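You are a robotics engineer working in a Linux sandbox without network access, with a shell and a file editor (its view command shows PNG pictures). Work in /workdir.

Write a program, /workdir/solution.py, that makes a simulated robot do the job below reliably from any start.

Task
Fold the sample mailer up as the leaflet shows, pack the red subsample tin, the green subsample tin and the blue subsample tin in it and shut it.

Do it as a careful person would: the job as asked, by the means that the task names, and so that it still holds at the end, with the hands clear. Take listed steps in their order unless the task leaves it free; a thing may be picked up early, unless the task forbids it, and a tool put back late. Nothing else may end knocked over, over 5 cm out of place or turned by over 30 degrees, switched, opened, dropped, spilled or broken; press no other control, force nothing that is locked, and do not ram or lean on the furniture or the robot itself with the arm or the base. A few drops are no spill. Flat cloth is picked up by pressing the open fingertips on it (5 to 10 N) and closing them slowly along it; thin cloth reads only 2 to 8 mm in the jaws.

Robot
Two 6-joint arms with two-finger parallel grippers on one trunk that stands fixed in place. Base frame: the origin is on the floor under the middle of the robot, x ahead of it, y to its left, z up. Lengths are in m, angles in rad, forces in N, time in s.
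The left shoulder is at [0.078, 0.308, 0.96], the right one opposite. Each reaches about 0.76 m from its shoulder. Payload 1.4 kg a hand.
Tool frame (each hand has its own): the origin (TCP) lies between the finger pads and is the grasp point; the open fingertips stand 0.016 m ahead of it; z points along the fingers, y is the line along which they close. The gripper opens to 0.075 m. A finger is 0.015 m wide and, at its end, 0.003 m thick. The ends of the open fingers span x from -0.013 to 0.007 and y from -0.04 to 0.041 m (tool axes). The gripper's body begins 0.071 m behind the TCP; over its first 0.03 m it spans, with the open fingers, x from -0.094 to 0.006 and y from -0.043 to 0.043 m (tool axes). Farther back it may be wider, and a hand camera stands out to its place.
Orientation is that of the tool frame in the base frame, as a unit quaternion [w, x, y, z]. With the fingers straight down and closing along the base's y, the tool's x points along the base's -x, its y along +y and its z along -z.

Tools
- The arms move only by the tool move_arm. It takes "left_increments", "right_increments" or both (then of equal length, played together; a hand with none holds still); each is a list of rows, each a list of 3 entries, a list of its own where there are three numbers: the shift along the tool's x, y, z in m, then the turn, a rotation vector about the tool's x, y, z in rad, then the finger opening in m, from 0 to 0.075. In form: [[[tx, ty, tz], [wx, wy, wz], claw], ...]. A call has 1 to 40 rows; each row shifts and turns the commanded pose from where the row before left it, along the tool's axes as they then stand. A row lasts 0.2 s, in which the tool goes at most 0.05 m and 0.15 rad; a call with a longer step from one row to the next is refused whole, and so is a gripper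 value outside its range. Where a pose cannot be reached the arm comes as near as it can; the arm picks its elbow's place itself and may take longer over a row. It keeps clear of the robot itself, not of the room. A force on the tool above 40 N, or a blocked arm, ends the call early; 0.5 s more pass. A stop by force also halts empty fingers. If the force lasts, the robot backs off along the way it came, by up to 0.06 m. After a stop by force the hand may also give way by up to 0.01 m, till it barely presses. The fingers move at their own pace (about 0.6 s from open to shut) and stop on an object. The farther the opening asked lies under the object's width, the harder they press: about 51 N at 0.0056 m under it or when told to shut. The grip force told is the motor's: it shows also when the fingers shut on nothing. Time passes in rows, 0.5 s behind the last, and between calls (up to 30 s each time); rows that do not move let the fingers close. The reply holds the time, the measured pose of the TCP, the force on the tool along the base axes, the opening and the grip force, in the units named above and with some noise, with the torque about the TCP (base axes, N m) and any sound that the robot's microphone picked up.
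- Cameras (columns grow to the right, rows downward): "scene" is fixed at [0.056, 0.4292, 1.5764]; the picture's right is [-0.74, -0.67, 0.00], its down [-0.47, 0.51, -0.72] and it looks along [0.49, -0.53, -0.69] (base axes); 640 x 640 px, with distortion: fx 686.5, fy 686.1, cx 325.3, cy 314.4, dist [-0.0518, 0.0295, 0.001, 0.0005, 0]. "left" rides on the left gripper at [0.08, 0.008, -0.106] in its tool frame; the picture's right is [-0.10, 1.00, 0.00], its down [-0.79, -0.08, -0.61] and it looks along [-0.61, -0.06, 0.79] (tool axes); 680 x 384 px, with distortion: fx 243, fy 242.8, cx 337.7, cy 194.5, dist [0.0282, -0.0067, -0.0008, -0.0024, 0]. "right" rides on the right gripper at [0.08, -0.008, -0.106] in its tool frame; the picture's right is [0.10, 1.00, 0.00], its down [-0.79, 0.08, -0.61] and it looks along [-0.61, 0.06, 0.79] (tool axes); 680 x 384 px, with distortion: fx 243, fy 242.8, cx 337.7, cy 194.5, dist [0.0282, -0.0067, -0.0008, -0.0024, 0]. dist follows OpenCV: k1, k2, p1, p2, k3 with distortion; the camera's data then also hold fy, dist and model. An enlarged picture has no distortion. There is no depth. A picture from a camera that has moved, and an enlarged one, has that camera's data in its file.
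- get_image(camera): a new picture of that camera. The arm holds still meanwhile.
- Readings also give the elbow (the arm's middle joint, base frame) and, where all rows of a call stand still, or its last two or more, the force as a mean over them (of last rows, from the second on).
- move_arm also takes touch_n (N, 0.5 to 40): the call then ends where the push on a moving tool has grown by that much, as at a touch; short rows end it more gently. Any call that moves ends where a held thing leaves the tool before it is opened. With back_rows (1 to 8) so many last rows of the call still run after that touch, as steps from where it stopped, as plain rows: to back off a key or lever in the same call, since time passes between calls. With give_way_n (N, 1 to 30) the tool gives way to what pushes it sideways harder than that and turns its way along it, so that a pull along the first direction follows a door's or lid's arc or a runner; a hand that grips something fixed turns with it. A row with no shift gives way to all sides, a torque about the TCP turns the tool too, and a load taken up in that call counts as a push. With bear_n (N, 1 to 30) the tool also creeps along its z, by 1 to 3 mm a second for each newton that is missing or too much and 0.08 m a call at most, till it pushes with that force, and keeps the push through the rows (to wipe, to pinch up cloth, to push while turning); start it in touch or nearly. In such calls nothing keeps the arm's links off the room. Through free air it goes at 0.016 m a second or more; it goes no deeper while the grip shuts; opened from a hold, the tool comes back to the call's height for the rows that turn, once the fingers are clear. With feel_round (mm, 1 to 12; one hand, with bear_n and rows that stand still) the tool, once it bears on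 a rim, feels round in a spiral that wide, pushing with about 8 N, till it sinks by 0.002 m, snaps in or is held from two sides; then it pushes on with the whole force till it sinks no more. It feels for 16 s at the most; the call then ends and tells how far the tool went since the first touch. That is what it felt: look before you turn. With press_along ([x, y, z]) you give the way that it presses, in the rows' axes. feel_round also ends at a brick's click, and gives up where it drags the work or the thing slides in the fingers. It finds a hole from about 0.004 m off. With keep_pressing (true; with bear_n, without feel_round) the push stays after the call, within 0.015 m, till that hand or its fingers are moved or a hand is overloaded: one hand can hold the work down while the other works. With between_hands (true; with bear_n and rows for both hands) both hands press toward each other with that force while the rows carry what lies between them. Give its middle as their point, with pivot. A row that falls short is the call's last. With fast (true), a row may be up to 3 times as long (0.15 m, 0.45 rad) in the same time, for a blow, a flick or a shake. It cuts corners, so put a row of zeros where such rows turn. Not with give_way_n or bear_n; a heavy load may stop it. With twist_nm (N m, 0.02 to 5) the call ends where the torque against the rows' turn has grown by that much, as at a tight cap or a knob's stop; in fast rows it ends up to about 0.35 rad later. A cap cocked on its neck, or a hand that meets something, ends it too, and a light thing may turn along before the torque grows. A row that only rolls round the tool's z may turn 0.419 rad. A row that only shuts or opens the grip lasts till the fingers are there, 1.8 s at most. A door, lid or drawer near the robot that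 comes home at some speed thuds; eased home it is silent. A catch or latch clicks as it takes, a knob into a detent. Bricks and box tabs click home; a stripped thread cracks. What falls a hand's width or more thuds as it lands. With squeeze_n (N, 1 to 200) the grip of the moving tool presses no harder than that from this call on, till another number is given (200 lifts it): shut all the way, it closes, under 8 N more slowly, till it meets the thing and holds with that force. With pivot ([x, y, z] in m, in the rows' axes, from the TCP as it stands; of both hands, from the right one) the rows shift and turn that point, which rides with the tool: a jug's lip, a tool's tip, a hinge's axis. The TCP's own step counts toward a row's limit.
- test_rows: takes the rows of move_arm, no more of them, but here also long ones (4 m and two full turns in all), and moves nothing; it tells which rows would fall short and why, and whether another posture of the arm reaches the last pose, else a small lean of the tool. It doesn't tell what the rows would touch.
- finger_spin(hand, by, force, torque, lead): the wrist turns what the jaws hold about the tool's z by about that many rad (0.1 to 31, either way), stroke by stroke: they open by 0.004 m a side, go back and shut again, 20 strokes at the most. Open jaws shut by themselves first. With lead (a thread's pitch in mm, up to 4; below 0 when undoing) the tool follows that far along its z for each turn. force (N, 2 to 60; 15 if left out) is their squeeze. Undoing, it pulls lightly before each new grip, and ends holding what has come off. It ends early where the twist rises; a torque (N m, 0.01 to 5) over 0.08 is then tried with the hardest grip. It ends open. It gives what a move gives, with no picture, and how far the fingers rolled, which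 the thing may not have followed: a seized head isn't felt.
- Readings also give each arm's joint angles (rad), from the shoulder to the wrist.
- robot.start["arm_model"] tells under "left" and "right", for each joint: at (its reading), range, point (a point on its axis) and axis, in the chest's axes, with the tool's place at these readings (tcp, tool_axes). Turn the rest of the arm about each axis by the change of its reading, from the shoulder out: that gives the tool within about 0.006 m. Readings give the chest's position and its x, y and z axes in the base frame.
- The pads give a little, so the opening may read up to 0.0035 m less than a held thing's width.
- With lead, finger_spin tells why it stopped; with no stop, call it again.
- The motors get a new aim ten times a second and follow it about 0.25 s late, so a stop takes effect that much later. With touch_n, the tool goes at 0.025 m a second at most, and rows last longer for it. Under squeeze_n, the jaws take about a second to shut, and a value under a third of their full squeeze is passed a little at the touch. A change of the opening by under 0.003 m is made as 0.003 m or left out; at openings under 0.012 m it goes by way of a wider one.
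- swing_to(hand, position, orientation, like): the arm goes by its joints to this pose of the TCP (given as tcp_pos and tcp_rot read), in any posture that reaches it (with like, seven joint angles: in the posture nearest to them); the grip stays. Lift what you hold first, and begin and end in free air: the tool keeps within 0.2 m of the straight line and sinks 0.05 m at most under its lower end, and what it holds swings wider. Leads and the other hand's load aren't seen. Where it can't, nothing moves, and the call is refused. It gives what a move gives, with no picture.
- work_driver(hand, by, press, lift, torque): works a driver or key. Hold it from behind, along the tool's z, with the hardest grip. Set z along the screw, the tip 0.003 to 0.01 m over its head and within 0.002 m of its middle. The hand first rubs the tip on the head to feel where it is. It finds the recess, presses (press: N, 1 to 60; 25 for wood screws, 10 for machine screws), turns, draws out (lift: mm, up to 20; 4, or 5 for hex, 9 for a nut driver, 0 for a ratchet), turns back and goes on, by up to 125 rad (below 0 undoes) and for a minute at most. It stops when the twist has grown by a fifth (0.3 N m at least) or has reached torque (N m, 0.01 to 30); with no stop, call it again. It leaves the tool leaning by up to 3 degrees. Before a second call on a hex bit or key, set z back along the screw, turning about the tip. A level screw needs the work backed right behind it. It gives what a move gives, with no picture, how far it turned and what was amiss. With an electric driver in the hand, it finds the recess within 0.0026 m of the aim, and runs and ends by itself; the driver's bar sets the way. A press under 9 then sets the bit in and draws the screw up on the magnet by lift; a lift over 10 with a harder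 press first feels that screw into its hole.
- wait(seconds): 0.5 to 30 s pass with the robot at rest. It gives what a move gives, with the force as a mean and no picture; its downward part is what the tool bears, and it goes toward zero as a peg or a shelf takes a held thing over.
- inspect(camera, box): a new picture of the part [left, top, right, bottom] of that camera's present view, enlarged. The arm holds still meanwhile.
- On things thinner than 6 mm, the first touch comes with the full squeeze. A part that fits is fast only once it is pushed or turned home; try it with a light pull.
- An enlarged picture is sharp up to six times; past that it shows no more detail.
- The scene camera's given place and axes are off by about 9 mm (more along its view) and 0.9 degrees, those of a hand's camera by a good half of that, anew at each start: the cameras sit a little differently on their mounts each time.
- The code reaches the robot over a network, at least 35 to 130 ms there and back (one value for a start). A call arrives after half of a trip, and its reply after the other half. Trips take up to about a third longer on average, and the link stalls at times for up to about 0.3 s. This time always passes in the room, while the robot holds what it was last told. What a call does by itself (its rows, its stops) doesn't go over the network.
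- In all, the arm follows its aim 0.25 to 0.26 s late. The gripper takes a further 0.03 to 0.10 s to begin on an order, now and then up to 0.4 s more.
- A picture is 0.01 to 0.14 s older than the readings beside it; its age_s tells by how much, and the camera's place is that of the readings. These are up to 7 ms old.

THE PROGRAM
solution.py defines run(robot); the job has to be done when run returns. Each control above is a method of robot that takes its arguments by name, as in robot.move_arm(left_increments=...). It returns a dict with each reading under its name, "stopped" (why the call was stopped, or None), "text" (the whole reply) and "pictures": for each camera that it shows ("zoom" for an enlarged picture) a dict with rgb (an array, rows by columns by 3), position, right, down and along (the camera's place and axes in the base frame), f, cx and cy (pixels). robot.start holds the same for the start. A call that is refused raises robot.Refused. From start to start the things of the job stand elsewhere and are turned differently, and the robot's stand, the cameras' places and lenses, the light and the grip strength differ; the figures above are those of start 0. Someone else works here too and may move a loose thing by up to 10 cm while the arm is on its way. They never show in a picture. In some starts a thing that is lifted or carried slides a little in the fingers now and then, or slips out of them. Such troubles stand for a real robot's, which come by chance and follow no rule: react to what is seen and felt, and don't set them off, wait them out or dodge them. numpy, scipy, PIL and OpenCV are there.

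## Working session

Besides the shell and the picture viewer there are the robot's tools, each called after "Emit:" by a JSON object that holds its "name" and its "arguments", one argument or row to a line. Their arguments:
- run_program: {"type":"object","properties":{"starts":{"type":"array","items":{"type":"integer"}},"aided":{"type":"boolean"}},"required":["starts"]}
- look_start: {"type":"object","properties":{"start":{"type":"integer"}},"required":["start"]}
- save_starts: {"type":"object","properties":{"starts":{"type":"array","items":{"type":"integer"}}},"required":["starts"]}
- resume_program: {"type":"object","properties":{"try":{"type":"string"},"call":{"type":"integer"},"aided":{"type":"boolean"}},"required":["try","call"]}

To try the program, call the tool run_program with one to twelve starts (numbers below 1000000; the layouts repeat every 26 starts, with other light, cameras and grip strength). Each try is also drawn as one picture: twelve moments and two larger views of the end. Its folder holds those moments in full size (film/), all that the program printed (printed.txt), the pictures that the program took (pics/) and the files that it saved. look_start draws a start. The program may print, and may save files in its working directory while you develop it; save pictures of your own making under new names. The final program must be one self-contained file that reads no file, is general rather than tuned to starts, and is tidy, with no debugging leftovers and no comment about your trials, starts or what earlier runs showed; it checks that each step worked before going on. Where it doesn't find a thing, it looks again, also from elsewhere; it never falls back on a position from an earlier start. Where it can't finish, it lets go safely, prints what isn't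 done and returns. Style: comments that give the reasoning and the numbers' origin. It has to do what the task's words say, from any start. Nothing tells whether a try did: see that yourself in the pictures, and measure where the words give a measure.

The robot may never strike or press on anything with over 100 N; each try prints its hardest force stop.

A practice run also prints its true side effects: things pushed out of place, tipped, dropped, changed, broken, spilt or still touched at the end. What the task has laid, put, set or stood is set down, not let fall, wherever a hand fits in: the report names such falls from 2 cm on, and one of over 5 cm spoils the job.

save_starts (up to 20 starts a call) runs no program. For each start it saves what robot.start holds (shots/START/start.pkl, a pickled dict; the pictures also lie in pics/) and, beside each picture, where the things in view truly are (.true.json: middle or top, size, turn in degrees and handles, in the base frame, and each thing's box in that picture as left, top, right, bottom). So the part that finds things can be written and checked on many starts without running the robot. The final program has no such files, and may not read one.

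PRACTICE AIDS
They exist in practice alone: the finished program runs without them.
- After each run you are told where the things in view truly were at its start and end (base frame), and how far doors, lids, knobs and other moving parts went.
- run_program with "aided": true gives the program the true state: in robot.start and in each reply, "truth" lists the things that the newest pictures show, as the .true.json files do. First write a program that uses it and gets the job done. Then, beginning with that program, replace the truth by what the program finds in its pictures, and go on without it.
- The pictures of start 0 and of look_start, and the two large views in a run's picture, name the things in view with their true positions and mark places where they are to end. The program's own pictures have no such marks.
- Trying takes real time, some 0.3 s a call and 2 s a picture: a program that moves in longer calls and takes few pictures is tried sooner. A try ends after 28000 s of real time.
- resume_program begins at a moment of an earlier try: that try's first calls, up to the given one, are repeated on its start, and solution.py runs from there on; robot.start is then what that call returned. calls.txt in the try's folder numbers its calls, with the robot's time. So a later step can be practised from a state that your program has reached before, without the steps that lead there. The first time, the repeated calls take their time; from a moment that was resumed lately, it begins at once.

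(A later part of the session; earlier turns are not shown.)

```bash
cd /workdir && cat src/e_hands.py
```

```text
# ---------------------------------------------------------------- folding
#
# Card springs back. Measured on this mailer, a crease that was bent to 38, 75, 108, 136 and 160
# degrees comes to rest at 13, 32, 54, 69 and 84, and some 9 degrees further if it was held there for
# five seconds. So every fold is overbent. A long crease takes up to 0.25 N m while the whole mailer
# slides under 0.2 N, so one hand always holds it down. The hands' leans and spins in the tables
# below lie midway in the corridors where they clear the card, the table and each other.

def jaw_line(axes, way):
    """The direction from the middle of the jaws to the finger that lies more to this way."""
    return axes[:, 1] * np.sign(axes[:, 1] @ way)


def fork(mailer, axes, depth, push, u, opening):
    """The aim that has the near one of two open fingers depth mm under the front wall's edge."""
    tip = mailer.on("front", u, -109.3, -1.4) + depth / 1000 * axes[:, 2]
    lowest = TABLE - 0.001 + 0.006 * abs(axes[2, 0]) + 0.0025 * abs(axes[2, 1])     # grazing the table
    tip -= axes[:, 2] * max(0, lowest - tip[2]) / -axes[2, 2]
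    return Aim(tip + jaw_line(axes, mailer.axes[:, 1]) * opening / 2, axes, opening, push)


def astride(mailer, side, point, lean_u, lean_v, opening, finger, push=(0, 0, 0)):
    """The aim that has the outer (1) or inner (-1) finger at a point of a side flap."""
    axes = mailer.hand(0, side * lean_u, lean_v)
    return Aim(point - finger * jaw_line(axes, side * mailer.axes[:, 0]) * opening / 2, axes, opening, push)


# The middles of the flat blank's outer panels (mm).
PRESS_SPOTS = [(0, -80), (0, 232)] + mirrored([(113, -78), (182, 0), (113, 78), (104, 165)])


class Folder:
    """The two hands' moves on the mailer. Each starts and ends where the hands can see it."""

    def __init__(self, robot):
        self.robot, self.rig = robot, Rig(robot)
        self.arms = self.rig.arms
        self.home = Mailer([0.40, -0.03, TABLE], -90)   # where the mailer is to stand
        self.mailer = None                              # how it was last seen
        self.edge = None                                # x of the table's front edge
        self.holder = None                              # the hand that holds it down
        self.latched = set()
        self.grey = {}                                  # how each hand's camera renders the table

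    # -- looking and holding

    def station(self, hand):
        """Where a hand waits: out of the way, with the whole mailer beside the fingers in its picture."""
        side, square = self.arms[hand].side, Mailer(self.home.centre, -90)
        return Aim(square.at(side * 255, -70, 185), square.hand(-side * 10, side * 10, -5), 0.02)

    def stand_back(self, *hands):
        goals = {hand: self.station(hand) for hand in hands
                 if np.linalg.norm(self.arms[hand].aim.tip - self.station(hand).tip) > 0.002}
        if goals:
            self.rig.travel(goals, hold=1)

    def see(self, hand, points=None):
        """Take a hand camera's picture. Given points, it is enlarged to frame them."""
        arm, start = self.arms[hand], self.robot.start
        if points is None:
            picture = self.robot.get_image(camera=hand)["pictures"][hand]
        else:       # the first picture tells how the camera sits on the hand, and so where the points will show
            box = Sight(arm, start["pictures"][hand], arm.pose_in(start)).view.box_round(points)
            picture = self.robot.inspect(camera=hand, box=box)["pictures"]["zoom"]
        hulls = [hull for each in self.arms.values() for hull in hand_hulls(each, each is arm)]
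        return Sight(arm, picture, arm.read_pose, hulls)

    def evidence(self, sight):
        return Evidence(sight.view, sight.free, self.grey[sight.arm.hand])

    def look(self, expected=(), stay=()):
        """Measure the mailer anew. The angles just worked on are sought widely about the expected ones."""
        self.stand_back(*(hand for hand in HANDS if hand != self.holder and hand not in stay))
        fit = self.measure(self.mailer.folded(dict(expected)), dict(expected))
        self.mailer = fit.mailer(fit.x)
        return self.mailer

    def measure(self, guess, expected):
        """Fit the mailer to both cameras' pictures. A right fit has over 75 percent of its edges on
        edges in the pictures, a wrong one mostly under 62; then the mailer is sought up to 0.15 m around."""
        fixed = [f"{hand} {part}" for hand in self.latched
                 for part in ("outer", "top", "inner", "front ear", "back ear")]
        around = [(0, 0, 0), (0, 0, 25), (0, 0, -25)] + [(80 * cos(way), 80 * sin(way), 0) for way in range(0, 360, 60)]
        for starts in (around[:1], around):
            starts, fits = [Mailer(guess.at(u, v, 0), guess.yaw + yaw, guess.angles) for u, v, yaw in starts], []
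            corners = np.array([start.corners() for start in starts])
            evidence = [self.evidence(self.see(hand, corners)) for hand in HANDS]
            for start in starts:
                fits.append(Fit(evidence, start, expected if len(starts) == 1 else PANELS, fixed).run())
                if fits[-1].agreement() > 0.72:
                    return fits[-1]
        best = max(fits, key=lambda fit: fit.top)
        if best.agreement() < 0.6:
            raise Trouble("the mailer is not seen")
        return best

    def press_down(self, u, v, lean_u, lean_v, opening, force):
        """Pin the flat card to the table with the left fingertips."""
        mailer, axes = self.mailer, self.mailer.hand(-90, lean_u, lean_v)
        touch = Aim(mailer.at(u, v, 2.8 + 6 * abs(axes[2, 0]) + 2.5 * abs(axes[2, 1])), axes, opening)
        if not self.holder:
            self.rig.travel({"left": touch.shifted(0.06 * UP)})
        elif np.linalg.norm(self.arms["left"].aim.tip - touch.tip) > 0.008:
            self.lift_holder(touch.shifted(0.035 * UP), step=0.01)
        else:
            return
        self.rig.move({"left": touch.shifted(0.007 * UP)}, step=0.008)
        self.rig.settle("left")
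        self.rig.move({"left": [touch, touch.but(push=-force * UP)]}, step=0.005)
        self.holder = "left"

    def lift_holder(self, *path, step=0.02):
        hand, self.holder = self.holder, None
        eased = self.arms[hand].aim.but(push=(0, 0, 0))
        self.rig.move({hand: [eased, eased.shifted(0.007 * UP), *path]}, step=step)

    def hold_wall(self, hand, upright=88):
        """Pinch the front wall, stand it up, draw the mailer home and press the wall on the table."""
        if self.holder == hand:
            return self.mailer
        self.let_go()
        side, mailer = self.arms[hand].side, self.mailer

        def pinch(angle, opening=0.0, force=0, height=39, place=mailer):
            axes = rot(place.axes[:, 0], 90 - angle) @ place.hand(side * 90, side * 38)
            tip = place.folded({"front": angle}).on("front", side * 56, -51.5 - height)
            return Aim(tip, axes, opening, -force * UP)

        # Leaning by over 28 degrees, the hand would come close to the robot's shelf.
        angle = max(mailer.angles["front"], 62)
        astride_it = pinch(angle, 0.044).but(tip=pinch(mailer.angles["front"], height=48).tip)
        self.rig.travel({hand: astride_it.drawn_back(0.05)})
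        self.rig.move({hand: astride_it.drawn_back(0.02)}, step=0.015)
        self.rig.settle(hand)
        self.rig.move({hand: astride_it.drawn_back(-0.012)}, step=0.008)
        self.rig.settle(hand)
        self.rig.move({hand: [pinch(angle, 0.02), pinch(angle)]}, hold=4, squeeze_n=200)
        self.holder = hand
        if np.linalg.norm(mailer.centre - self.home.centre) > 0.008 or abs(mailer.yaw - self.home.yaw) > 3:
            self.rig.move({hand: pinch(angle, place=self.home)}, step=0.01, swing=0.04)
            self.mailer = mailer.placed(self.home)
        self.rig.move({hand: [pinch(to, force=force, place=self.mailer) for to, force in
                              ((angle, 4), ((angle + upright) / 2, 8), (upright, 10), (upright, 18))]}, swing=0.06)
        return self.look({"front": upright})

    def let_go(self):
        """Take the holding hand, if any, off the front wall."""
        if not self.holder:
            return
        hand, self.holder = self.holder, None
        eased = self.arms[hand].aim.but(push=(0, 0, 0))
        opened = eased.but(opening=0.028)
        self.rig.move({hand: eased})
        self.rig.move({hand: opened}, hold=1)
        self.rig.move({hand: [opened.shifted(0.05 * UP),
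                              opened.shifted(self.mailer.axes @ [0.12 * self.arms[hand].side, -0.03, 0.07])]})
        if self.latched:
            self.look()
        else:       # the wall springs outward and pushes the mailer back off the outer finger
            self.mailer = Mailer(self.mailer.at(0, 18, 0), self.mailer.yaw, self.mailer.angles)
            self.look({"front": 60})

    def back_off(self):
        """After a mishap, take all load off, open the fingers and draw both hands out the way they point."""
        self.holder = None
        # Leaning apart comes first: the robot refuses any other move of two hands that are very close.
        loose = {hand: Aim(arm.tip, rot("x", 5 * arm.side) @ arm.axes, min(max(arm.width + 0.012, 0.025), 0.075))
                 for hand, arm in self.arms.items() if np.linalg.norm(arm.tip - self.station(hand).tip) > 0.02}
        for distance in (0, 0.025, 0.06):
            for hand, aim in loose.items():
                with suppress(Trouble, self.robot.Refused):
                    self.rig.move({hand: aim.drawn_back(distance)}, hold=1, squeeze_n=200)

    # -- the flat blank

    def slide(self, goal):
        """Press both hands on the blank and take it as far toward a pose as one stroke can.

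        Fingertips grip card little better than the table does. The blank follows them by some
        85 percent, and turns only if they are far apart and each on a small panel.
        """
        mailer = self.mailer

        def way(hand, spot, share):
            arm, aims = self.arms[hand], []
            for part in np.linspace(0, share, 6):
                tip = mailer.toward(goal, part).at(*spot, 3.5)
                lean = np.interp(np.linalg.norm((tip - arm.foot)[:2]), (0.42, 0.62), (0, 34))
                aims.append(Aim(tip, rot("x", arm.side * 10) @ arm.leaning_back(tip, lean), 0))
            return aims

        def can_go(hand, aims):
            lifted = [aim.shifted(0.04 * UP) for aim in (aims[0], aims[-1])]
            return (min(aim.tip[0] for aim in aims) > max(self.edge + 0.03, 0.29)
                    and self.arms[hand].reaches([lifted[0], *aims[::5], lifted[1]], 0.1))

        def gap(pair):
            return min(left.tip[1] - right.tip[1] for left, right in zip(*pair))

        for share in (1, 0.7, 0.5, 0.35, 0.2):
            ways = [[aims for aims in (way(hand, spot, share) for spot in PRESS_SPOTS) if can_go(hand, aims)]
                    for hand in HANDS]
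            pair = max(itertools.product(*ways), key=gap, default=None)
            if pair and gap(pair) > 0.19:
                break
        else:
            raise Trouble("the blank lies out of reach")
        ways = dict(zip(HANDS, pair))
        self.rig.travel({hand: aims[0].shifted(0.04 * UP) for hand, aims in ways.items()})
        self.rig.move({hand: [aims[0].shifted(0.008 * UP), aims[0], aims[0].but(push=-8 * UP)]
                       for hand, aims in ways.items()}, step=0.008)
        self.rig.move({hand: [aim.but(push=-8 * UP + 3 * unit(drag + 1e-9)) for aim, drag in
                              zip(aims, np.gradient([aim.tip for aim in aims], axis=0))]
                       for hand, aims in ways.items()}, step=0.012)
        self.rig.move({hand: [aims[-1], aims[-1].shifted(0.04 * UP)] for hand, aims in ways.items()})
        self.mailer = mailer.toward(goal, 0.85 * share)
        self.look()

    def pry(self, hand, heel, way, spin, span, top, late_force):
        """Stand a flat flap's edge off the table, so that a finger fits under it.

        One finger pins the card beside the crease, the other bears on the flap's cut
        edge, and the hand tips back over the first.
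        """
        mailer = self.mailer
        way, upright = mailer.axes @ [*way, 0.0], mailer.hand(spin)
        toe, wide = np.sign(upright[:, 1] @ way), span + 8

        def aim(lean, force=0, z=2.8, span=span, opening=wide):
            axes = rot(np.cross(way, UP), lean) @ upright
            tip = mailer.at(*heel, z + 2.5 * max(0, sin(lean))) + toe * span / 2000 * axes[:, 1]
            return Aim(tip, axes, opening / 1000, -force * UP)

        level = -2.3    # the outer finger stands on the table, a card's thickness lower
        self.rig.travel({hand: aim(level, z=50, span=wide)})
        self.rig.move({hand: aim(level, z=12, span=wide)})
        self.rig.settle(hand)
        self.rig.move({hand: [aim(level, span=wide), aim(level, 14, span=wide)]}, step=0.005)
        self.rig.move({hand: aim(level, 14, opening=0)}, hold=5, squeeze_n=12)
        self.rig.move({hand: [aim(20, 16, span=span - 4, opening=0),
                              aim(top, late_force, span=span - 4, opening=0)]}, swing=0.05)
        self.rig.move({hand: aim(top, late_force, span=span - 4)}, hold=3, squeeze_n=200)
        self.rig.move({hand: [aim(top, z=3, span=wide), aim(top / 2, z=30, span=wide), aim(0, z=60, span=wide)]})

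    def pry_side(self, hand):
        side = self.arms[hand].side
        self.pry(hand, (side * 157, -24), (side, 0), 0, 58, 38, 11)
        self.look({f"{hand} inner": 12})

    def pry_front(self):
        self.pry("right", (35, -42), (0, -1), 90, 67, 22, 18)
        self.look({"front": 7})

    def low_front(self):
        """The front wall's angle for a finger that is to get under it. Small ones look up to 6 degrees too large."""
        return max(self.mailer.angles["front"] - 6, 5)

    def slip_under(self, under):
        """Slide the right hand's near finger along the table to an aim under the front wall.

        Pushed tip first, a finger that bears on the table jams there, so then it goes a little higher.
        """
        arm, back = self.arms["right"], self.mailer.axes[:, 1]
        before = under.shifted(-0.013 * back)
        self.rig.travel({"right": before.shifted(0.06 * UP)})
        self.rig.move({"right": before.shifted(0.006 * UP)})
        self.rig.settle("right")
        for up in (0, 0.0015, 0.003):
            self.rig.move({"right": before.shifted(up * UP)}, step=0.004)
            if arm.force[2] < 5:    # in free air it reads up to 4 N
                self.rig.move({"right": under.shifted(up * UP)}, step=0.004)
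                if (under.tip - arm.tip) @ back < 0.007:
                    return

    def crack_back(self):
        """Pin the back wall and lift the base by its front wall, which leaves the back wall at 30 degrees."""
        mailer = self.mailer
        self.press_down(-45, 85, -22, 0, 0.03, 20)
< truncated lines 282-515 >
...* 95, -15, z), lean, -29, opening, 1, stand(90).push - down)
                       for z, lean, opening, down in ((38, 26, 0.056, 0), (34, 8, 0.038, 3 * UP))]
            self.rig.move({hand: over_it}, step=0.008)
        if self.look({outer: 89, top: 82, inner: 59}, stay=HANDS).angles[outer] > 75 and self.rig.clicks == clicks:
            self.latch(hand)
        upright = astride(self.mailer, side, self.mailer.at(side * 103.6, -15, 47), 0, -24, 0.0275, 1)
        # Rolled inward, this wrist is close to the other hand, so it leans back out as the fingers open.
        opened = self.arms[hand].aim.toward(upright, 0.25).but(opening=0.026, push=(0, 0, 0))
        aside = upright.shifted(mailer.axes @ [side * 0.08, -0.02, 0.06])
        self.rig.move({hand: opened}, hold=2, squeeze_n=200)
        self.rig.move({hand: [upright, upright.shifted(0.035 * UP), aside]}, step=0.02)
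        # A loose wall springs back to 50 degrees. One that was upright before has clicked already.
        shut = {outer: 89.5, top: 88, inner: 91.5, f"{hand} front ear": 90, f"{hand} back ear": 90}
        if self.rig.clicks == clicks and mailer.angles[outer] < 85:
            self.look({outer: 70, top: 45, inner: 45})
        elif self.look(shut).angles[outer] > 80:
            self.latched.add(hand)
            self.mailer = self.mailer.folded(shut)

    def latch(self, hand):
        """Clamp the doubled side wall (85.1 to 94.6 mm from the middle, 61 high) and roll it inward till it clicks."""
        mailer, side, clicks = self.mailer, self.arms[hand].side, self.rig.clicks

        def deep(z, opening):
            return astride(mailer, side, mailer.at(side * 94.6, -15, z), 0, -24, opening, 1)

        def rolled(lean, bite):
            depth = (bite + 9.5 * sin(lean)) / cos(lean)
            width = 9.5 * cos(lean) + depth * sin(lean)
            point = mailer.at(side * 85.1, -15, 61 - depth)
            return astride(mailer, side, point, -lean, -24, width / 1000, -1, -8 * UP).but(opening=0)

        # The fingers have to bite 12 mm deep, and the wedge of the wall lifts them by up to 6 as they close.
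        for bite in (18, 22, 16):
            self.rig.move({hand: [deep(36, 0.028), deep(35, 0.016), deep(35, 0.0095).but(opening=0)]},
                          step=0.002, swing=0.05, hold=3, squeeze_n=200)
            if self.mailer.flat("base", self.arms[hand].tip)[2] > 50:       # a finger stands on the wall's top
                return
            self.rig.move({hand: deep(35, 0.0095).but(opening=0.013)}, hold=1)
            self.rig.move({hand: deep(61 - bite, 0.0095).but(opening=0.013)}, step=0.005)
            self.rig.settle(hand)
            self.rig.move({hand: deep(61 - bite, 0.0095).but(opening=0)}, hold=6, squeeze_n=30)
            for lean in (14, 19, 24):
                self.rig.move({hand: rolled(lean, bite)}, swing=0.04)
                if self.rig.clicks > clicks:
                    return

    def press_rim(self, hand):
        """Press a side wall's narrow top flat: rolling leaves its inner edge up to 15 degrees high."""
        self.let_go()
        mailer, side = self.mailer, self.arms[hand].side

        def press(gap, force=0):
            return Aim(mailer.at(side * 87, -8, 61 + gap), mailer.hand(side * 90, -side * 5, -10), 0, -force * UP)

        beside = press(45).shifted(0.07 * side * mailer.axes[:, 0])
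        self.rig.travel({hand: beside})
        self.rig.move({hand: [press(25), press(6)]}, step=0.015)
        self.rig.settle(hand)
        self.rig.move({hand: [press(0), press(0, 14)]}, step=0.005)
        self.rig.wait(6)
        self.rig.move({hand: [press(0), press(25), beside]})
        self.look()

    # -- the lid

    def bend_lid_back(self, hand):
        """Bend the lid backward, out of the wrists' way."""
        mailer, side = self.hold_wall(OTHER[hand]), self.arms[hand].side

        def push(angle, force=3, gap=0):
            bent = mailer.folded({"lid": -angle})
            axes = mailer.hand(side * 90, side * 32, np.interp(angle, (0, 55), (-38, -20)))
            return Aim(bent.on("lid", side * 52, 184.4, 3.9 + gap), axes, 0, -force * bent.normal("lid"))

        first = -mailer.angles["lid"]
        before = push(min(first, 0), 0, 40).shifted(0.04 * side * mailer.axes[:, 0])
        self.rig.travel({hand: before})
        self.rig.move({hand: push(first, 0, 8)})
        self.rig.crank(hand, push, first, 56, lead=18, most=2)
        self.rig.move({hand: [push(35, 0), push(10, 0), before]})
        self.look({"lid": -18})

    def crack_wing(self, hand):
        """Pinch a wing and turn it about its crease; it comes to rest at 50 degrees."""
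        mailer, side, name = self.hold_wall(OTHER[hand], 90), self.arms[hand].side, f"{hand} wing"

        def pinch(angle, lid, opening=0.0, depth=12):
            bent = mailer.folded({name: angle, "lid": lid})
            z, x = (bent.frame(name)[0] @ way
                    for way in ([-side * cos(20), -sin(20), 0], [side * sin(20), -cos(20), 0]))
            return Aim(bent.on(name, side * (81.7 + depth), 167.4), np.c_[x, np.cross(z, x), z], opening)

        first, lid = max(mailer.angles[name], 6), max(mailer.angles["lid"], -14)
        # The hand cannot lean as far back as the lid does, but its tips go along the wing as it stands.
        way_in = [pinch(first, lid, 0.056).but(tip=mailer.on(name, side * (81.7 + depth), 167.4)) for depth in (72, 12)]
        self.rig.travel({hand: way_in[0].shifted(0.02 * UP)})
        self.rig.move({hand: way_in})
        self.rig.move({hand: pinch(first, lid, 0.012)}, step=0.006)
        self.rig.jaws(hand, 0, 4, squeeze_n=200)
        self.rig.move({hand: [pinch(angle, np.interp(angle, (first, 50), (lid, -4)))
                              for angle in np.linspace(first, 98, 7)[1:]]}, swing=0.08)
        self.rig.wait(4)
        self.rig.move({hand: [pinch(80, -4), pinch(62, -4)]})
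        self.rig.jaws(hand, 0.04, 2)
        self.rig.move({hand: pinch(62, -4, 0.04).drawn_back(0.06)})
        self.rig.travel({hand: pinch(15, -10, 0.056, 75)})
        self.look({name: 52, "lid": mailer.angles["lid"]})

    def fold_wing(self, hand):
        """Push a wing on round, then clamp it against the lid, so that it rests just inside square."""
        mailer, side, name = self.hold_wall(OTHER[hand], 90), self.arms[hand].side, f"{hand} wing"
        first, lid = mailer.angles[name], mailer.angles["lid"]
        axes = rot(mailer.axes[:, 0], -8) @ rot(UP, -side * 12) @ mailer.hand(side * 90, side * 68)
        back = jaw_line(axes, mailer.axes[:, 1])

        def push(angle, effort=1, gap=0):
            give = np.interp(angle, (first, first + 15, max(90, first + 20), 120), (0, 4, 0, -4))
            bent = mailer.folded({name: angle, "lid": lid + effort * give})
            point = bent.on(name, side * np.interp(angle, (60, 120), (113.7, 117.7)), 165.4,
                            -1.4 - gap - np.interp(angle, (0, 90), (5, 0)))
            force = effort * np.interp(angle, (first, first + 25), (0.5, 2))
            return Aim(point + 0.028 * back, axes, 0.056, force * bent.normal(name))

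        def clamp(depth, opening):
            corner = mailer.on("lid", side * 83, 167.4, -2)
            return Aim(corner + (axes[:, 2] * depth - back * opening / 2) / 1000, axes, opening / 1000)

        near = push(first, 0, 8)
        self.rig.travel({hand: near.drawn_back(0.045).shifted(0.02 * UP)})
        self.rig.move({hand: [near.drawn_back(0.045), near]})
        for start, end in ((first, 95), (95, 128)):
            self.rig.crank(hand, push, start, end, lead=22, most=2.5)
        self.rig.move({hand: [clamp(36, 44), clamp(45, 36), clamp(48, 29)]}, step=0.005, hold=1)
        self.rig.wait(6)
        self.rig.move({hand: [clamp(45, 44), clamp(25, 58), clamp(-10, 62), clamp(-50, 62)]}, step=0.012)
        self.look({name: 96, "lid": lid})

    def crack_tuck(self, hand):
        """Pinch the tuck flap and turn it about its crease; it comes to rest at 50 degrees."""
        mailer, side = self.hold_wall(OTHER[hand], 90), self.arms[hand].side
        first, lid = mailer.angles["tuck"], mailer.angles["lid"]

        def pinch(angle, lid, opening=0.0, askew=0):
            axes = rot(mailer.axes[:, 0], angle + lid + askew) @ mailer.hand(side * 90, side * 50)
            return Aim(mailer.folded({"tuck": angle, "lid": lid}).on("tuck", side * 45, 231.2), axes, opening)

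        askew = max(0, 6 - first - lid)     # the hand cannot lean as far back as the lid does
        round_it = pinch(first, lid, 0.056, askew)
        self.rig.travel({hand: round_it.drawn_back(0.065).shifted(0.03 * side * mailer.axes[:, 0])})
        self.rig.move({hand: [round_it.drawn_back(0.065), round_it]})
        self.rig.move({hand: pinch(first + askew, lid, 0.012)})
        self.rig.jaws(hand, 0, 4, squeeze_n=200)
        self.rig.move({hand: [pinch(angle, min(lid, 76 - angle))
                              for angle in np.linspace(first + askew, 96, 7)[1:]]}, swing=0.08)
        self.rig.wait(4)
        self.rig.move({hand: [pinch(76, lid), pinch(54, lid)]})
        self.rig.jaws(hand, 0.04, 2)
        self.rig.move({hand: pinch(54, lid, 0.04).drawn_back(0.07)})
        self.look({"tuck": 50, "lid": lid})

    def crease_lid(self):
        """Swing the lid nearly shut with a fingertip on the tuck flap; it comes to rest at 36 degrees."""
        self.let_go()
        mailer = self.mailer
        first, tuck = mailer.angles["lid"], mailer.angles["tuck"]

        def push(lid, effort=1, gap=0.0):
            # This close to its crease, the flap bends by only 12 degrees.
            bent = mailer.folded({"lid": lid, "tuck": tuck + effort * np.interp(lid - first, (0, 60), (0, 12))})
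            axes = mailer.hand(15, 15, -22)
            force = effort * np.interp(lid - first, (0, 30, 80), (0.2, 1.2, 1.9))
            return touching(bent, "tuck", 10, 228, axes, force, (0, force * np.interp(lid, (0, 80), (-0.3, 0.4)))
                            ).shifted(-gap * bent.normal("tuck"))

        near = push(first, 0, 0.01)
        self.rig.travel({"right": near.shifted(0.04 * UP + 0.13 * mailer.axes[:, 0])})
        self.rig.move({"right": [near.shifted(0.035 * UP), near]})
        self.rig.settle("right")
        self.rig.crank("right", push, first, 63, lead=12, most=1.5)
        self.rig.wait(6)
        self.rig.move({"right": [push(52, 0.5), push(40, 0), push(28, 0), push(28, 0).shifted(0.03 * UP)]}, step=0.012)
        self.look({"lid": 36, "tuck": tuck})

    def tuck_in(self):
        """Bend the tuck flap with one finger till its edge is behind the front wall; the other finger
        then takes the lid down. Fingertips slide freely on the card, so nothing here rests on friction."""
        mailer = self.mailer
        back, rest, first = mailer.axes[:, 1], mailer.angles["lid"], mailer.angles["tuck"]

        def fence(u, gap, force=0.0, z=30):
            # The light box would slide, turn or tip, so the flat side of the left fingers lies across its back.
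            axes = rot(UP, np.interp(u, (60, 120), (0, 15))) @ mailer.hand(0, -61)
            return Aim(mailer.at(-u, 58.9 + gap, z), axes, 0, -force * back)

        def on_flap(lid, tuck, reach, opening, on_tuck=0.0, on_lid=0.0, gap=0):
            bent, axes = mailer.folded({"lid": lid, "tuck": tuck}), mailer.hand(90, 20, 20 - max(lid, 45))
            tip = bent.on("tuck", -32, 209.2 + reach, -1.4 - gap) + jaw_line(axes, back) * opening / 2
            return Aim(tip, axes, opening, on_tuck * bent.normal("tuck") + on_lid * bent.normal("lid"))

        def on_lid(lid, lean, opening, force):
            bent, axes = mailer.folded({"lid": lid}), mailer.hand(90, 20, -lean)
            tip = bent.on("lid", -32, 187, -1.4) - jaw_line(axes, back) * opening / 2
            return Aim(tip, axes, opening, force * bent.normal("lid"))

        way_in = [fence(150, 12, z=70), fence(110, 12, z=50), fence(60, 10, z=38), fence(6, 10)]
        above = on_flap(rest, first, 34, 0.04, gap=30)
        self.rig.travel({"left": way_in[0], "right": above.drawn_back(0.02)})
        self.rig.move({"left": way_in[1:], "right": [above, above, on_flap(rest, first, 34, 0.04, gap=12)]})
        for hand in HANDS:
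            self.rig.settle(hand)
        self.rig.move({"left": [fence(6, 0), fence(6, 0, 0.6)]}, step=0.003)
        # The lid gives by up to 14 degrees; at 48 the flap's edge still passes 25 mm over the front wall.
        # From 105 degrees on the flap fits behind that wall, and its crease takes 0.125 N m.
        high = max(rest + 2, 48)
        path = [on_flap(lid, tuck, *rest_of_row) for lid, tuck, *rest_of_row in (
            (rest, first, 34, 0.04), ((rest + high) / 2, 68, 33, 0.04, 1.4), (high, 80, 31, 0.04, 2.6),
            (high, 92, 30, 0.04, 3.4), (high, 104, 30, 0.036, 3.8), (high, 112, 30, 0.032, 4, 0.8),
            (high, 117, 31, 0.032, 4, 1.3)) if tuck >= first]
        path += [on_flap(lid, 117, 31, 0.032, 4, 0.65 + 0.05 * (lid - rest))
                 for lid in (54, 60, 65, 70) if lid > high + 2]
        lag, (left, right) = np.zeros(3), self.arms.values()
        for aim in path:
            # Where the left fingers have got to tells how far the box has slid.
            slid = back * np.clip((left.tip - left.aim.tip) @ back, -0.012, 0.012)
            self.rig.move({"right": aim.shifted(slid + lag), "left": fence(6, 0, max(0.6, aim.push @ back - 0.5))},
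                          step=0.005)
            lag = np.clip(lag + 0.7 * (aim.tip + slid - right.tip), -0.01, 0.01)
        # Let go of any sooner, the lid would pull the flap out again.
        down = [on_lid(*row).shifted(slid) for row in
                ((72, 38, 0.036, 2), (76, 24, 0.044, 2.5), (82, 12, 0.052, 3.5), (91, 10, 0.052, 6))]
        self.rig.move({"right": down, "left": [fence(6, 0, 1), fence(6, 2), fence(6, 8), fence(6, 10)]},
                      step=0.005, hold=3)
        eased = down[-1].but(push=(0, 0, 0))
        self.rig.move({"left": way_in[-2::-1], "right": [eased.shifted(up * UP) for up in (0, 0.02, 0.06)]})
        self.look({"lid": 84, "tuck": 94})

    def press_lid(self):
        """Press the lid home and hold it there, so that its crease springs back less."""
        mailer = self.mailer

        def press(lid, force=0.0, gap=0.0):
            bent = mailer.folded({"lid": lid})
            return touching(bent, "lid", 4, 189, mailer.hand(90, 20, -10)).but(push=-force * UP).shifted(gap * UP)

        first = mailer.angles["lid"]
        self.rig.travel({"right": press(first, gap=0.05)})
        self.rig.move({"right": press(first, gap=0.006)})
        self.rig.settle("right")
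        self.rig.move({"right": [press(first, 1), press(max(first, 80), 3), press(90, 5), press(92, 8)]}, step=0.005)
        self.rig.wait(12)
        self.rig.move({"right": [press(90), press(90, gap=0.01), press(90, gap=0.06)]}, step=0.01)
        self.look({"lid": 90, "tuck": 90})
```

```bash
cd /workdir && grep -n "def crack_back" src/e_hands.py; sed -n 278,520p src/e_hands.py
```

```text
278:    def crack_back(self):
    def crack_back(self):
        """Pin the back wall and lift the base by its front wall, which leaves the back wall at 30 degrees."""
        mailer = self.mailer
        self.press_down(-45, 85, -22, 0, 0.03, 20)
        across, back = mailer.axes[:, 0], mailer.axes[:, 1]
        axes, hinge = mailer.hand(90, 8, -25), mailer.at(0, 51.5, 1.4)

        def lift(angle, front, effort=1):
            tilted, tilt = mailer.folded({"front": front}), rot(across, -angle)
            tilted.frames["base"] = tilt @ mailer.axes, hinge + tilt @ (mailer.at(0, 0, 1.4) - hinge)
            edge = tilted.on("front", 65, -109.3)
            inward = unit(mailer.at(65, 51.5, 0) - edge)
            push = (np.interp(angle, (25, 60), (2.5, 0.8)) * inward
                    + np.interp(angle, (10, 30), (2.2, 1.2)) * np.cross(across, inward))
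            return fork(tilted, axes, 19, effort * push, 65, 0.04)

        front = self.low_front()
        under = lift(0, front, 0)
        self.slip_under(under)
        path = [under.but(push=2 * back), lift(0, max(front + 5, 15)), lift(3, max(front + 6, 22))]
        self.rig.follow("right", path + [lift(angle, 22) for angle in (10, 20, 30, 40, 50, 60, 73)],
                        most=2.5, within=0.005, step=0.008)
        self.rig.wait(2)
        out = lift(30, front, 0)
        self.rig.move({"right": [lift(72, 20, 0), lift(50, 15, 0), out, out.shifted(-0.025 * back),
                                 out.shifted(0.05 * UP - 0.025 * back)]}, step=0.02)
        self.stand_back("right")
        # Bent like this, the blank would lie as well on its lid: the left hand puts the base down.
        self.press_down(-40, 25, -27, 0, 0.036, 22)
        self.look({"back": 26, "front": 10})

    # -- front and back wall

    def raise_front(self):
        """Hook a finger under the front wall and swing it to 104 degrees; it comes to rest at 50."""
        mailer = self.mailer
        self.press_down(-40, 25, -27, 0, 0.036, 22)
        back, first, opening = mailer.axes[:, 1], self.low_front(), 0.026

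        def swing(angle, effort=1):
            bent = mailer.folded({"front": angle})
            room = bent.on("front", 40, -109.3)[0] - 0.235      # between the hand's camera and the robot's shelf
            axes = mailer.hand(90, np.interp(angle, (40, 90), (12, 28)), -np.interp(room, (0.04, 0.085), (20, 40)))
            push = effort * bent.frame("front")[0] @ [0, np.interp(angle, (20, 50), (1.5, 0)),
                                                      np.interp(angle - first, (0, 10, 40), (1.5, 3.5, 3.2))]
            at_edge = fork(bent, axes, np.interp(angle, (10, 50), (8, 10)), push, 40, opening)
            on_face = Aim(bent.on("front", 40, -99.5, -1.4) + jaw_line(axes, back) * opening / 2, axes, opening, push)
            return at_edge.toward(on_face, np.interp(angle, (40, 55), (0, 1)))

        self.slip_under(swing(first, 0).shifted(0.0015 * UP))       # by now the gap is 8 mm or more
        self.rig.move({"right": self.arms["right"].aim.but(push=1.5 * back)})
        if self.rig.crank("right", swing, first, 50) > 40:
            self.rig.crank("right", swing, 50, 104, lead=16)
            self.rig.move({"right": [swing(angle, 0) for angle in (90, 70, 55)]}, step=0.015)
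        out = swing(40, 0)
        self.rig.move({"right": [out, out.shifted(-0.015 * back), out.shifted(0.04 * UP - 0.015 * back)]}, step=0.015)
        self.look({"front": 50})

    def raise_back(self):
        """Swing the back wall over by the lid's right wing and press it flat, so that it rests upright."""
        self.press_down(-30, -2, -18, -11, 0.0, 20)
        mailer = self.look()
        across, back = mailer.axes[:, 0], mailer.axes[:, 1]
        angles = (30, 42, 54, 66, 78, 89, 110, 150)

        def by_wing(angle, opening=0.0, moment=0.17, down=None):
            # The wing is pinched 126 mm from the crease. Past upright the hand also keeps the mailer down.
            sweep = np.interp(angle, angles, (-5, 3, 10, 20, 32, 35, 35, 35))
            wing = np.interp(angle, angles, (28, 26, 22, 15, 5, -3, -6, -22))
            bent = mailer.folded({"back": angle, "right wing": wing})
            push = (bent.normal("back") * moment / 0.126 if down is None else
                    -down * UP - back * (moment / 0.126 + down * cos(angle)) / sin(angle))
            axes = rot(across, angle - 90) @ rot(UP, -wing) @ mailer.hand(90, 90 - sweep)
            return Aim(bent.on("right wing", 94, 177.5), axes, opening, push)

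        first = mailer.angles["back"]
        pinch = by_wing(first, 0.046, 0)
        round_it = pinch.shifted(-np.interp(first, (30, 70), (0.013, 0)) * mailer.normal("back"))
        self.rig.travel({"right": round_it.shifted(0.05 * across + 0.06 * UP)})
        self.rig.move({"right": round_it.shifted(0.05 * across)})
        self.rig.settle("right")
        self.rig.move({"right": round_it}, step=0.01)
        self.rig.move({"right": pinch.but(opening=0.02)})
        self.rig.move({"right": pinch.but(opening=0)}, squeeze_n=10, hold=4)
        self.rig.follow("right", [by_wing(angle) for angle in angles[1:6] if angle > first + 4], step=0.012, most=2)
        self.rig.move({"right": by_wing(89)}, squeeze_n=200, hold=3, leaning=True)
        self.rig.move({"right": by_wing(89, down=10)}, leaning=True)
        self.lift_holder(*(Aim(mailer.at(*place), mailer.hand(-90, *lean), 0) for place, lean in (
            ((-40, -12, 70), (-18, -11)), ((-200, -40, 90), (-18, -5)), ((-215, 40, 110), (-15, 8)))), step=0.03)
        self.rig.move({"right": [by_wing(angle, 0, moment, down) for angle, down, moment in (
            (98, 10, 0.18), (108, 8, 0.19), (120, 6, 0.19), (140, 4.5, 0.24))]}, step=0.008, leaning=True)
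        seen = self.look({"back": 135, "right wing": -15}, stay=HANDS)
        if seen.angles["back"] < 115:
            raise Trouble("the back wall did not come over")

        def on_wall(angle, force=0, gap=0):
            # Pressed straight down, the fingertips would slide down the wall's slope to the crease.
            tip = seen.folded({"back": angle}).on("back", -45, 96.5, -1.4 - gap) + 0.003 * UP
            return Aim(tip, seen.hand(-90, -25, 3), 0, -force * UP - min(0.4 * force, 3.4) * back)

        near = on_wall(134, gap=8)
        way_in = [near.shifted(0.04 * UP + 0.01 * back - 0.1 * across), near.shifted(0.02 * UP + 0.01 * back), near]
        self.rig.move({"left": way_in})
        self.rig.move({"left": [on_wall(136), on_wall(140, 7)]}, step=0.005)
        for angle, force in ((150, 13), (157, 18), (163, 22)):
            self.rig.move({"left": on_wall(angle, force), "right": by_wing(150, 0, 0.08, 1.5)}, step=0.004)
        self.rig.wait(8)
        self.rig.move({"left": [on_wall(152, 6), on_wall(140, 4)],
                       "right": [by_wing(146, 0, 0.1, 2), by_wing(138, 0, 0.15, 3)]}, step=0.006)
        aside = Aim(seen.at(-240, 20, 110), seen.hand(-90, -20), 0)
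        self.rig.move({"left": [on_wall(136), *way_in[::-1], aside]}, step=0.02)
        self.rig.move({"right": [by_wing(angle, 0, moment, down) for angle, down, moment in (
            (134, 3, 0.16), (120, 5, 0.12), (105, 7, 0.06), (94, 7, 0), (94, 0, 0))]}, step=0.012)
        opened = by_wing(94, 0.04, 0)
        self.rig.move({"right": opened}, hold=2)
        out = opened.drawn_back(0.04)
        self.rig.move({"right": [out, out.shifted(0.06 * across - 0.03 * back)]})
        self.look({"back": 91, "right wing": 0, "left back ear": -20, "right back ear": -20})

    def poke_back(self, hand):
        """Nudge the back wall, which rests anywhere in a band of ten degrees, to just short of upright.

        Further out, its ear would stand in the inner wall's way; further in, the lid's wing would.
        """
        side = self.arms[hand].side

        def behind(angle, force=0.0, gap=0):
            bent = mailer.folded({"back": angle})
            axes = rot(mailer.axes[:, 0], max(angle, 84) - 90) @ mailer.hand(side * 90, side * 58)
            return Aim(bent.on("lid", side * 72, 163.5, 18.6 - gap), axes, 0.04, force * bent.normal("back"))

        for goal in (85, 88, 91):
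            mailer = self.hold_wall(OTHER[hand])
            near = behind(mailer.angles["back"], gap=15)
            self.rig.travel({hand: near.drawn_back(0.085)})
            self.rig.move({hand: near})
            self.rig.move({hand: behind(goal, 0.6)}, step=0.006)
            self.rig.move({hand: behind(80, gap=6)}, step=0.008)
            self.rig.move({hand: behind(80, gap=6).drawn_back(0.085)})
            if self.look({"back": 85}).angles["back"] >= 81:
                return

    # -- ears and sides

    def fold_ear(self, hand, wall):
        """Push an ear round with shut fingers and hold it there."""
        mailer, side = self.hold_wall(OTHER[hand]), self.arms[hand].side
        name, outward = f"{hand} {wall} ear", side * mailer.axes[:, 0]
        first, top = mailer.angles[name], 138
        # Rows: the ear's angle, the hand's spin, its lean outward and its lean to the back.
        if wall == "front":
            table = (90, 75, 45, -10), (120, 90, 42, 0)
        elif first < 38:    # a back ear that points back has to be fetched from behind first
            table = (-12, -30, 42, -14), (10, -30, 44, -28), (50, -30, 44, -30), (70, -30, 46, -36), (92, -30, 50, -34)
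            top = 94
        else:
            table = (45, 80, 45, -32), (70, 80, 43, -28), (110, 80, 42, -26), (138, 80, 38, -30)

        def push(angle, force=1.6, gap=0.0):
            bent, (angles, *columns) = mailer.folded({name: angle}), zip(*table)
            spin, lean_u, lean_v = (np.interp(angle, angles, column) for column in columns)
            aim = touching(bent, name, side * 122, 73.5 if wall == "back" else -73.5,
                           mailer.hand(side * spin, side * lean_u, lean_v), force)
            return aim.shifted(-gap * bent.normal(name))

        near = push(first, 0, 0.009)
        self.rig.travel({hand: near.shifted(0.07 * outward + 0.02 * UP)})
        self.rig.move({hand: [near.shifted(0.04 * outward + 0.01 * UP), near]})
        self.rig.crank(hand, push, first, top, lead=20, most=2.5)
        self.rig.wait(6)
        out = push(top - 62, 0)
        self.rig.move({hand: [push(top - 25, 0), push(top - 45, 0), out, out.shifted(0.04 * outward),
                              out.shifted(0.08 * outward + 0.05 * UP)]}, step=0.02)
        self.look({name: 0.57 * top})

    def raise_side(self, hand):
        """Hook a finger under a side flap and stand it up; it comes to rest at 47 degrees."""
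        mailer, side = self.hold_wall(OTHER[hand]), self.arms[hand].side
        outer, top, inner = (f"{hand} {part}" for part in ("outer", "top", "inner"))
        first, outward = max(mailer.angles[outer], 0), side * mailer.axes[:, 0]
        tipped = mailer.rolled(hand) - mailer.angles[outer]

        def swing(angle, effort=1):
            bent = mailer.folded({outer: angle, top: np.interp(angle - first, (0, 25), (0, 8 * effort)),
                                  inner: np.interp(angle - first, (0, 4, 25), (tipped, tipped + 10, 18 + 7 * effort))})
            push = effort * bent.frame(inner)[0] @ [-side * np.interp(angle, (8, 25), (0.8, -0.3)), 0, 1.2]
            edge = bent.on(inner, side * 213.7, -18, -1.4)
            under = edge + min(0.012, (edge[2] - TABLE - 0.003) / cos(48)) * mailer.hand(0, side * 48)[:, 2]
            on_face = astride(mailer, side, bent.on(inner, side * 197, -18, -1.4), 48,
                              np.interp(angle, (30, 80), (0, -35)), 0.044, 1, push)
            at_edge = astride(mailer, side, under, 48, 0, 0.044, 1, push)
            return at_edge.toward(on_face, np.interp(angle, (10, 28), (0, 1)))

        under = swing(first, 0)
        before = under.shifted(0.022 * outward)
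        self.rig.travel({hand: before.shifted(0.04 * UP)})
        self.rig.move({hand: before.shifted(0.005 * UP)})
        self.rig.settle(hand)
        self.rig.move({hand: [before, under]}, step=0.006)
        self.rig.crank(hand, swing, first, max(28, first + 4), lead=7, most=2)
        self.rig.crank(hand, swing, max(28, first + 4), 92, lead=14, most=2)
        self.rig.wait(3)
        self.rig.move({hand: [swing(75, 0.5), swing(58, 0), swing(42, 0), swing(42, 0).drawn_back(0.035)]}, step=0.015)
        self.look({outer: 47, top: 3, inner: 16})

    def roll_side(self, hand):
        """Roll the inner wall over the ears into the box, then lever its tab into the slot."""
        mailer, side = self.hold_wall(OTHER[hand]), self.arms[hand].side
        outer, top, inner = (f"{hand} {part}" for part in ("outer", "top", "inner"))

        def roll(total, gap=0):
            # Pushed close to its crease, the inner wall takes the other two panels along before it bends.
            def at(*values):
                return np.interp(total, (66, 124, 156, 180, 204, 230), values)
            wall, rim = at(47, 92, 92, 91, 90, 89), at(3, 9, 36, 56, 76, 82)
            bent = mailer.folded({outer: wall, top: rim, inner: total - wall - rim})
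            push = bent.frame(inner)[0] @ [side * at(0, 0.3, 1.6, 2, 2, 1.4), 0, at(0, 1.5, 3.8, 3.8, 3.6, 2.2)]
            point = bent.on(inner, side * at(170, 170, 170, 171, 173, 186), -18, -1.4 - gap) + 0.002 * UP
            return astride(mailer, side, point, at(48, 44, 28, 18, 16, 8), at(-10, -35, -31, -29, -29, -27),
                           at(0.04, 0.04, 0.04, 0.04, 0.04, 0.038), -1, push)

        def stand(wall, gap=0):
            bent = mailer.folded({outer: wall})
            return astride(mailer, side, bent.on(outer, side * 144, -18, -1.4 - gap), 48,
                           np.interp(wall, (47, 92), (-10, -35)), 0.074, 1, 2 * (gap == 0) * bent.normal(outer))

        clicks = self.rig.clicks
        if mailer.rolled(hand) < 110:
            self.rig.travel({hand: roll(66, 16).drawn_back(0.05)})
            self.rig.move({hand: [roll(66, 16), roll(66, 6)]}, step=0.015)
            for first, last in ((66, 124), (124, 160), (160, 204), (204, 230)):
                self.rig.crank(hand, roll, first, last, lead=24, most=3)
        else:       # a flap that has sprung back stays curled, and goes over the ears by itself as its wall is stood up
            near = stand(mailer.angles[outer], 10)
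            self.rig.travel({hand: near.drawn_back(0.05)})
            self.rig.move({hand: near}, step=0.015)
            self.rig.crank(hand, stand, mailer.angles[outer], 92, lead=16, most=3)
            over_it = [astride(mailer, side, mailer.at(side * 95, -15, z), lean, -29, opening, 1, stand(90).push - down)
                       for z, lean, opening, down in ((38, 26, 0.056, 0), (34, 8, 0.038, 3 * UP))]
            self.rig.move({hand: over_it}, step=0.008)
        if self.look({outer: 89, top: 82, inner: 59}, stay=HANDS).angles[outer] > 75 and self.rig.clicks == clicks:
            self.latch(hand)
        upright = astride(self.mailer, side, self.mailer.at(side * 103.6, -15, 47), 0, -24, 0.0275, 1)
```

```bash
cd /workdir && ls runs/153_start409/pics | grep png | sort -n | tail -70 | paste - - - - - - -; cat pic.py
```

```text
419_zoom.png	420_zoom.png	433_zoom.png	434_zoom.png	445_zoom.png	446_zoom.png	459_zoom.png
460_zoom.png	477_zoom.png	478_zoom.png	498_zoom.png	499_zoom.png	510_zoom.png	511_zoom.png
517_zoom.png	518_zoom.png	526_zoom.png	527_zoom.png	544_zoom.png	545_zoom.png	557_zoom.png
558_zoom.png	574_zoom.png	575_zoom.png	576_zoom.png	577_zoom.png	579_zoom.png	580_zoom.png
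581_zoom.png	582_zoom.png	585_zoom.png	586_zoom.png	587_zoom.png	588_zoom.png	590_zoom.png
591_zoom.png	592_zoom.png	593_zoom.png	602_zoom.png	603_zoom.png	604_zoom.png	605_zoom.png
607_zoom.png	608_zoom.png	609_zoom.png	610_zoom.png	613_zoom.png	614_zoom.png	615_zoom.png
616_zoom.png	618_zoom.png	619_zoom.png	620_zoom.png	621_zoom.png	630_zoom.png	631_zoom.png
632_zoom.png	633_zoom.png	635_zoom.png	636_zoom.png	637_zoom.png	638_zoom.png	641_zoom.png
642_zoom.png	643_zoom.png	644_zoom.png	646_zoom.png	647_zoom.png	648_zoom.png	649_zoom.png
"""python3 pic.py run call[,call..] [width] : pictures of the looks that ended at these calls"""
import sys,glob,pickle
from PIL import Image,ImageDraw
d=glob.glob('runs/'+sys.argv[1]+'*')[0]; D=pickle.load(open(d+'/data.pkl','rb')); W=int(sys.argv[3]) if len(sys.argv)>3 else 600
fs=sorted((f for f in glob.glob(d+'/pics/*.png') if not f.split('/')[-1].startswith('000_')),key=lambda p:int(p.split('/')[-1].split('_')[0]))
rows=[]
for c in map(int,sys.argv[2].split(',')):
    e=min(D,key=lambda e:abs(e['call']-c)); ix=[v[0] for v in e['views']][:3]
    if ix[-1]+1<len(fs) and 'scene' in fs[ix[-1]+1]: ix.append(ix[-1]+1)
    row=[]
    for i in ix:
        im=Image.open(fs[i]).convert('RGB')
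        if 'scene' in fs[i]: im=im.crop((130,230,530,456))
        im=im.resize((W,W*384//680),Image.LANCZOS).point(lambda v:int(255*(v/255)**0.8)); ImageDraw.Draw(im).text((4,4),f"{e['call']} {e['what']}",fill=(255,255,0)); row.append(im)
    rows.append(row)
M=Image.new('RGB',(W*max(map(len,rows)),W*384//680*len(rows)))
for j,r in enumerate(rows):
    for i,im in enumerate(r): M.paste(im,(i*W,j*(W*384//680)))
M.save('v/m.png')
```

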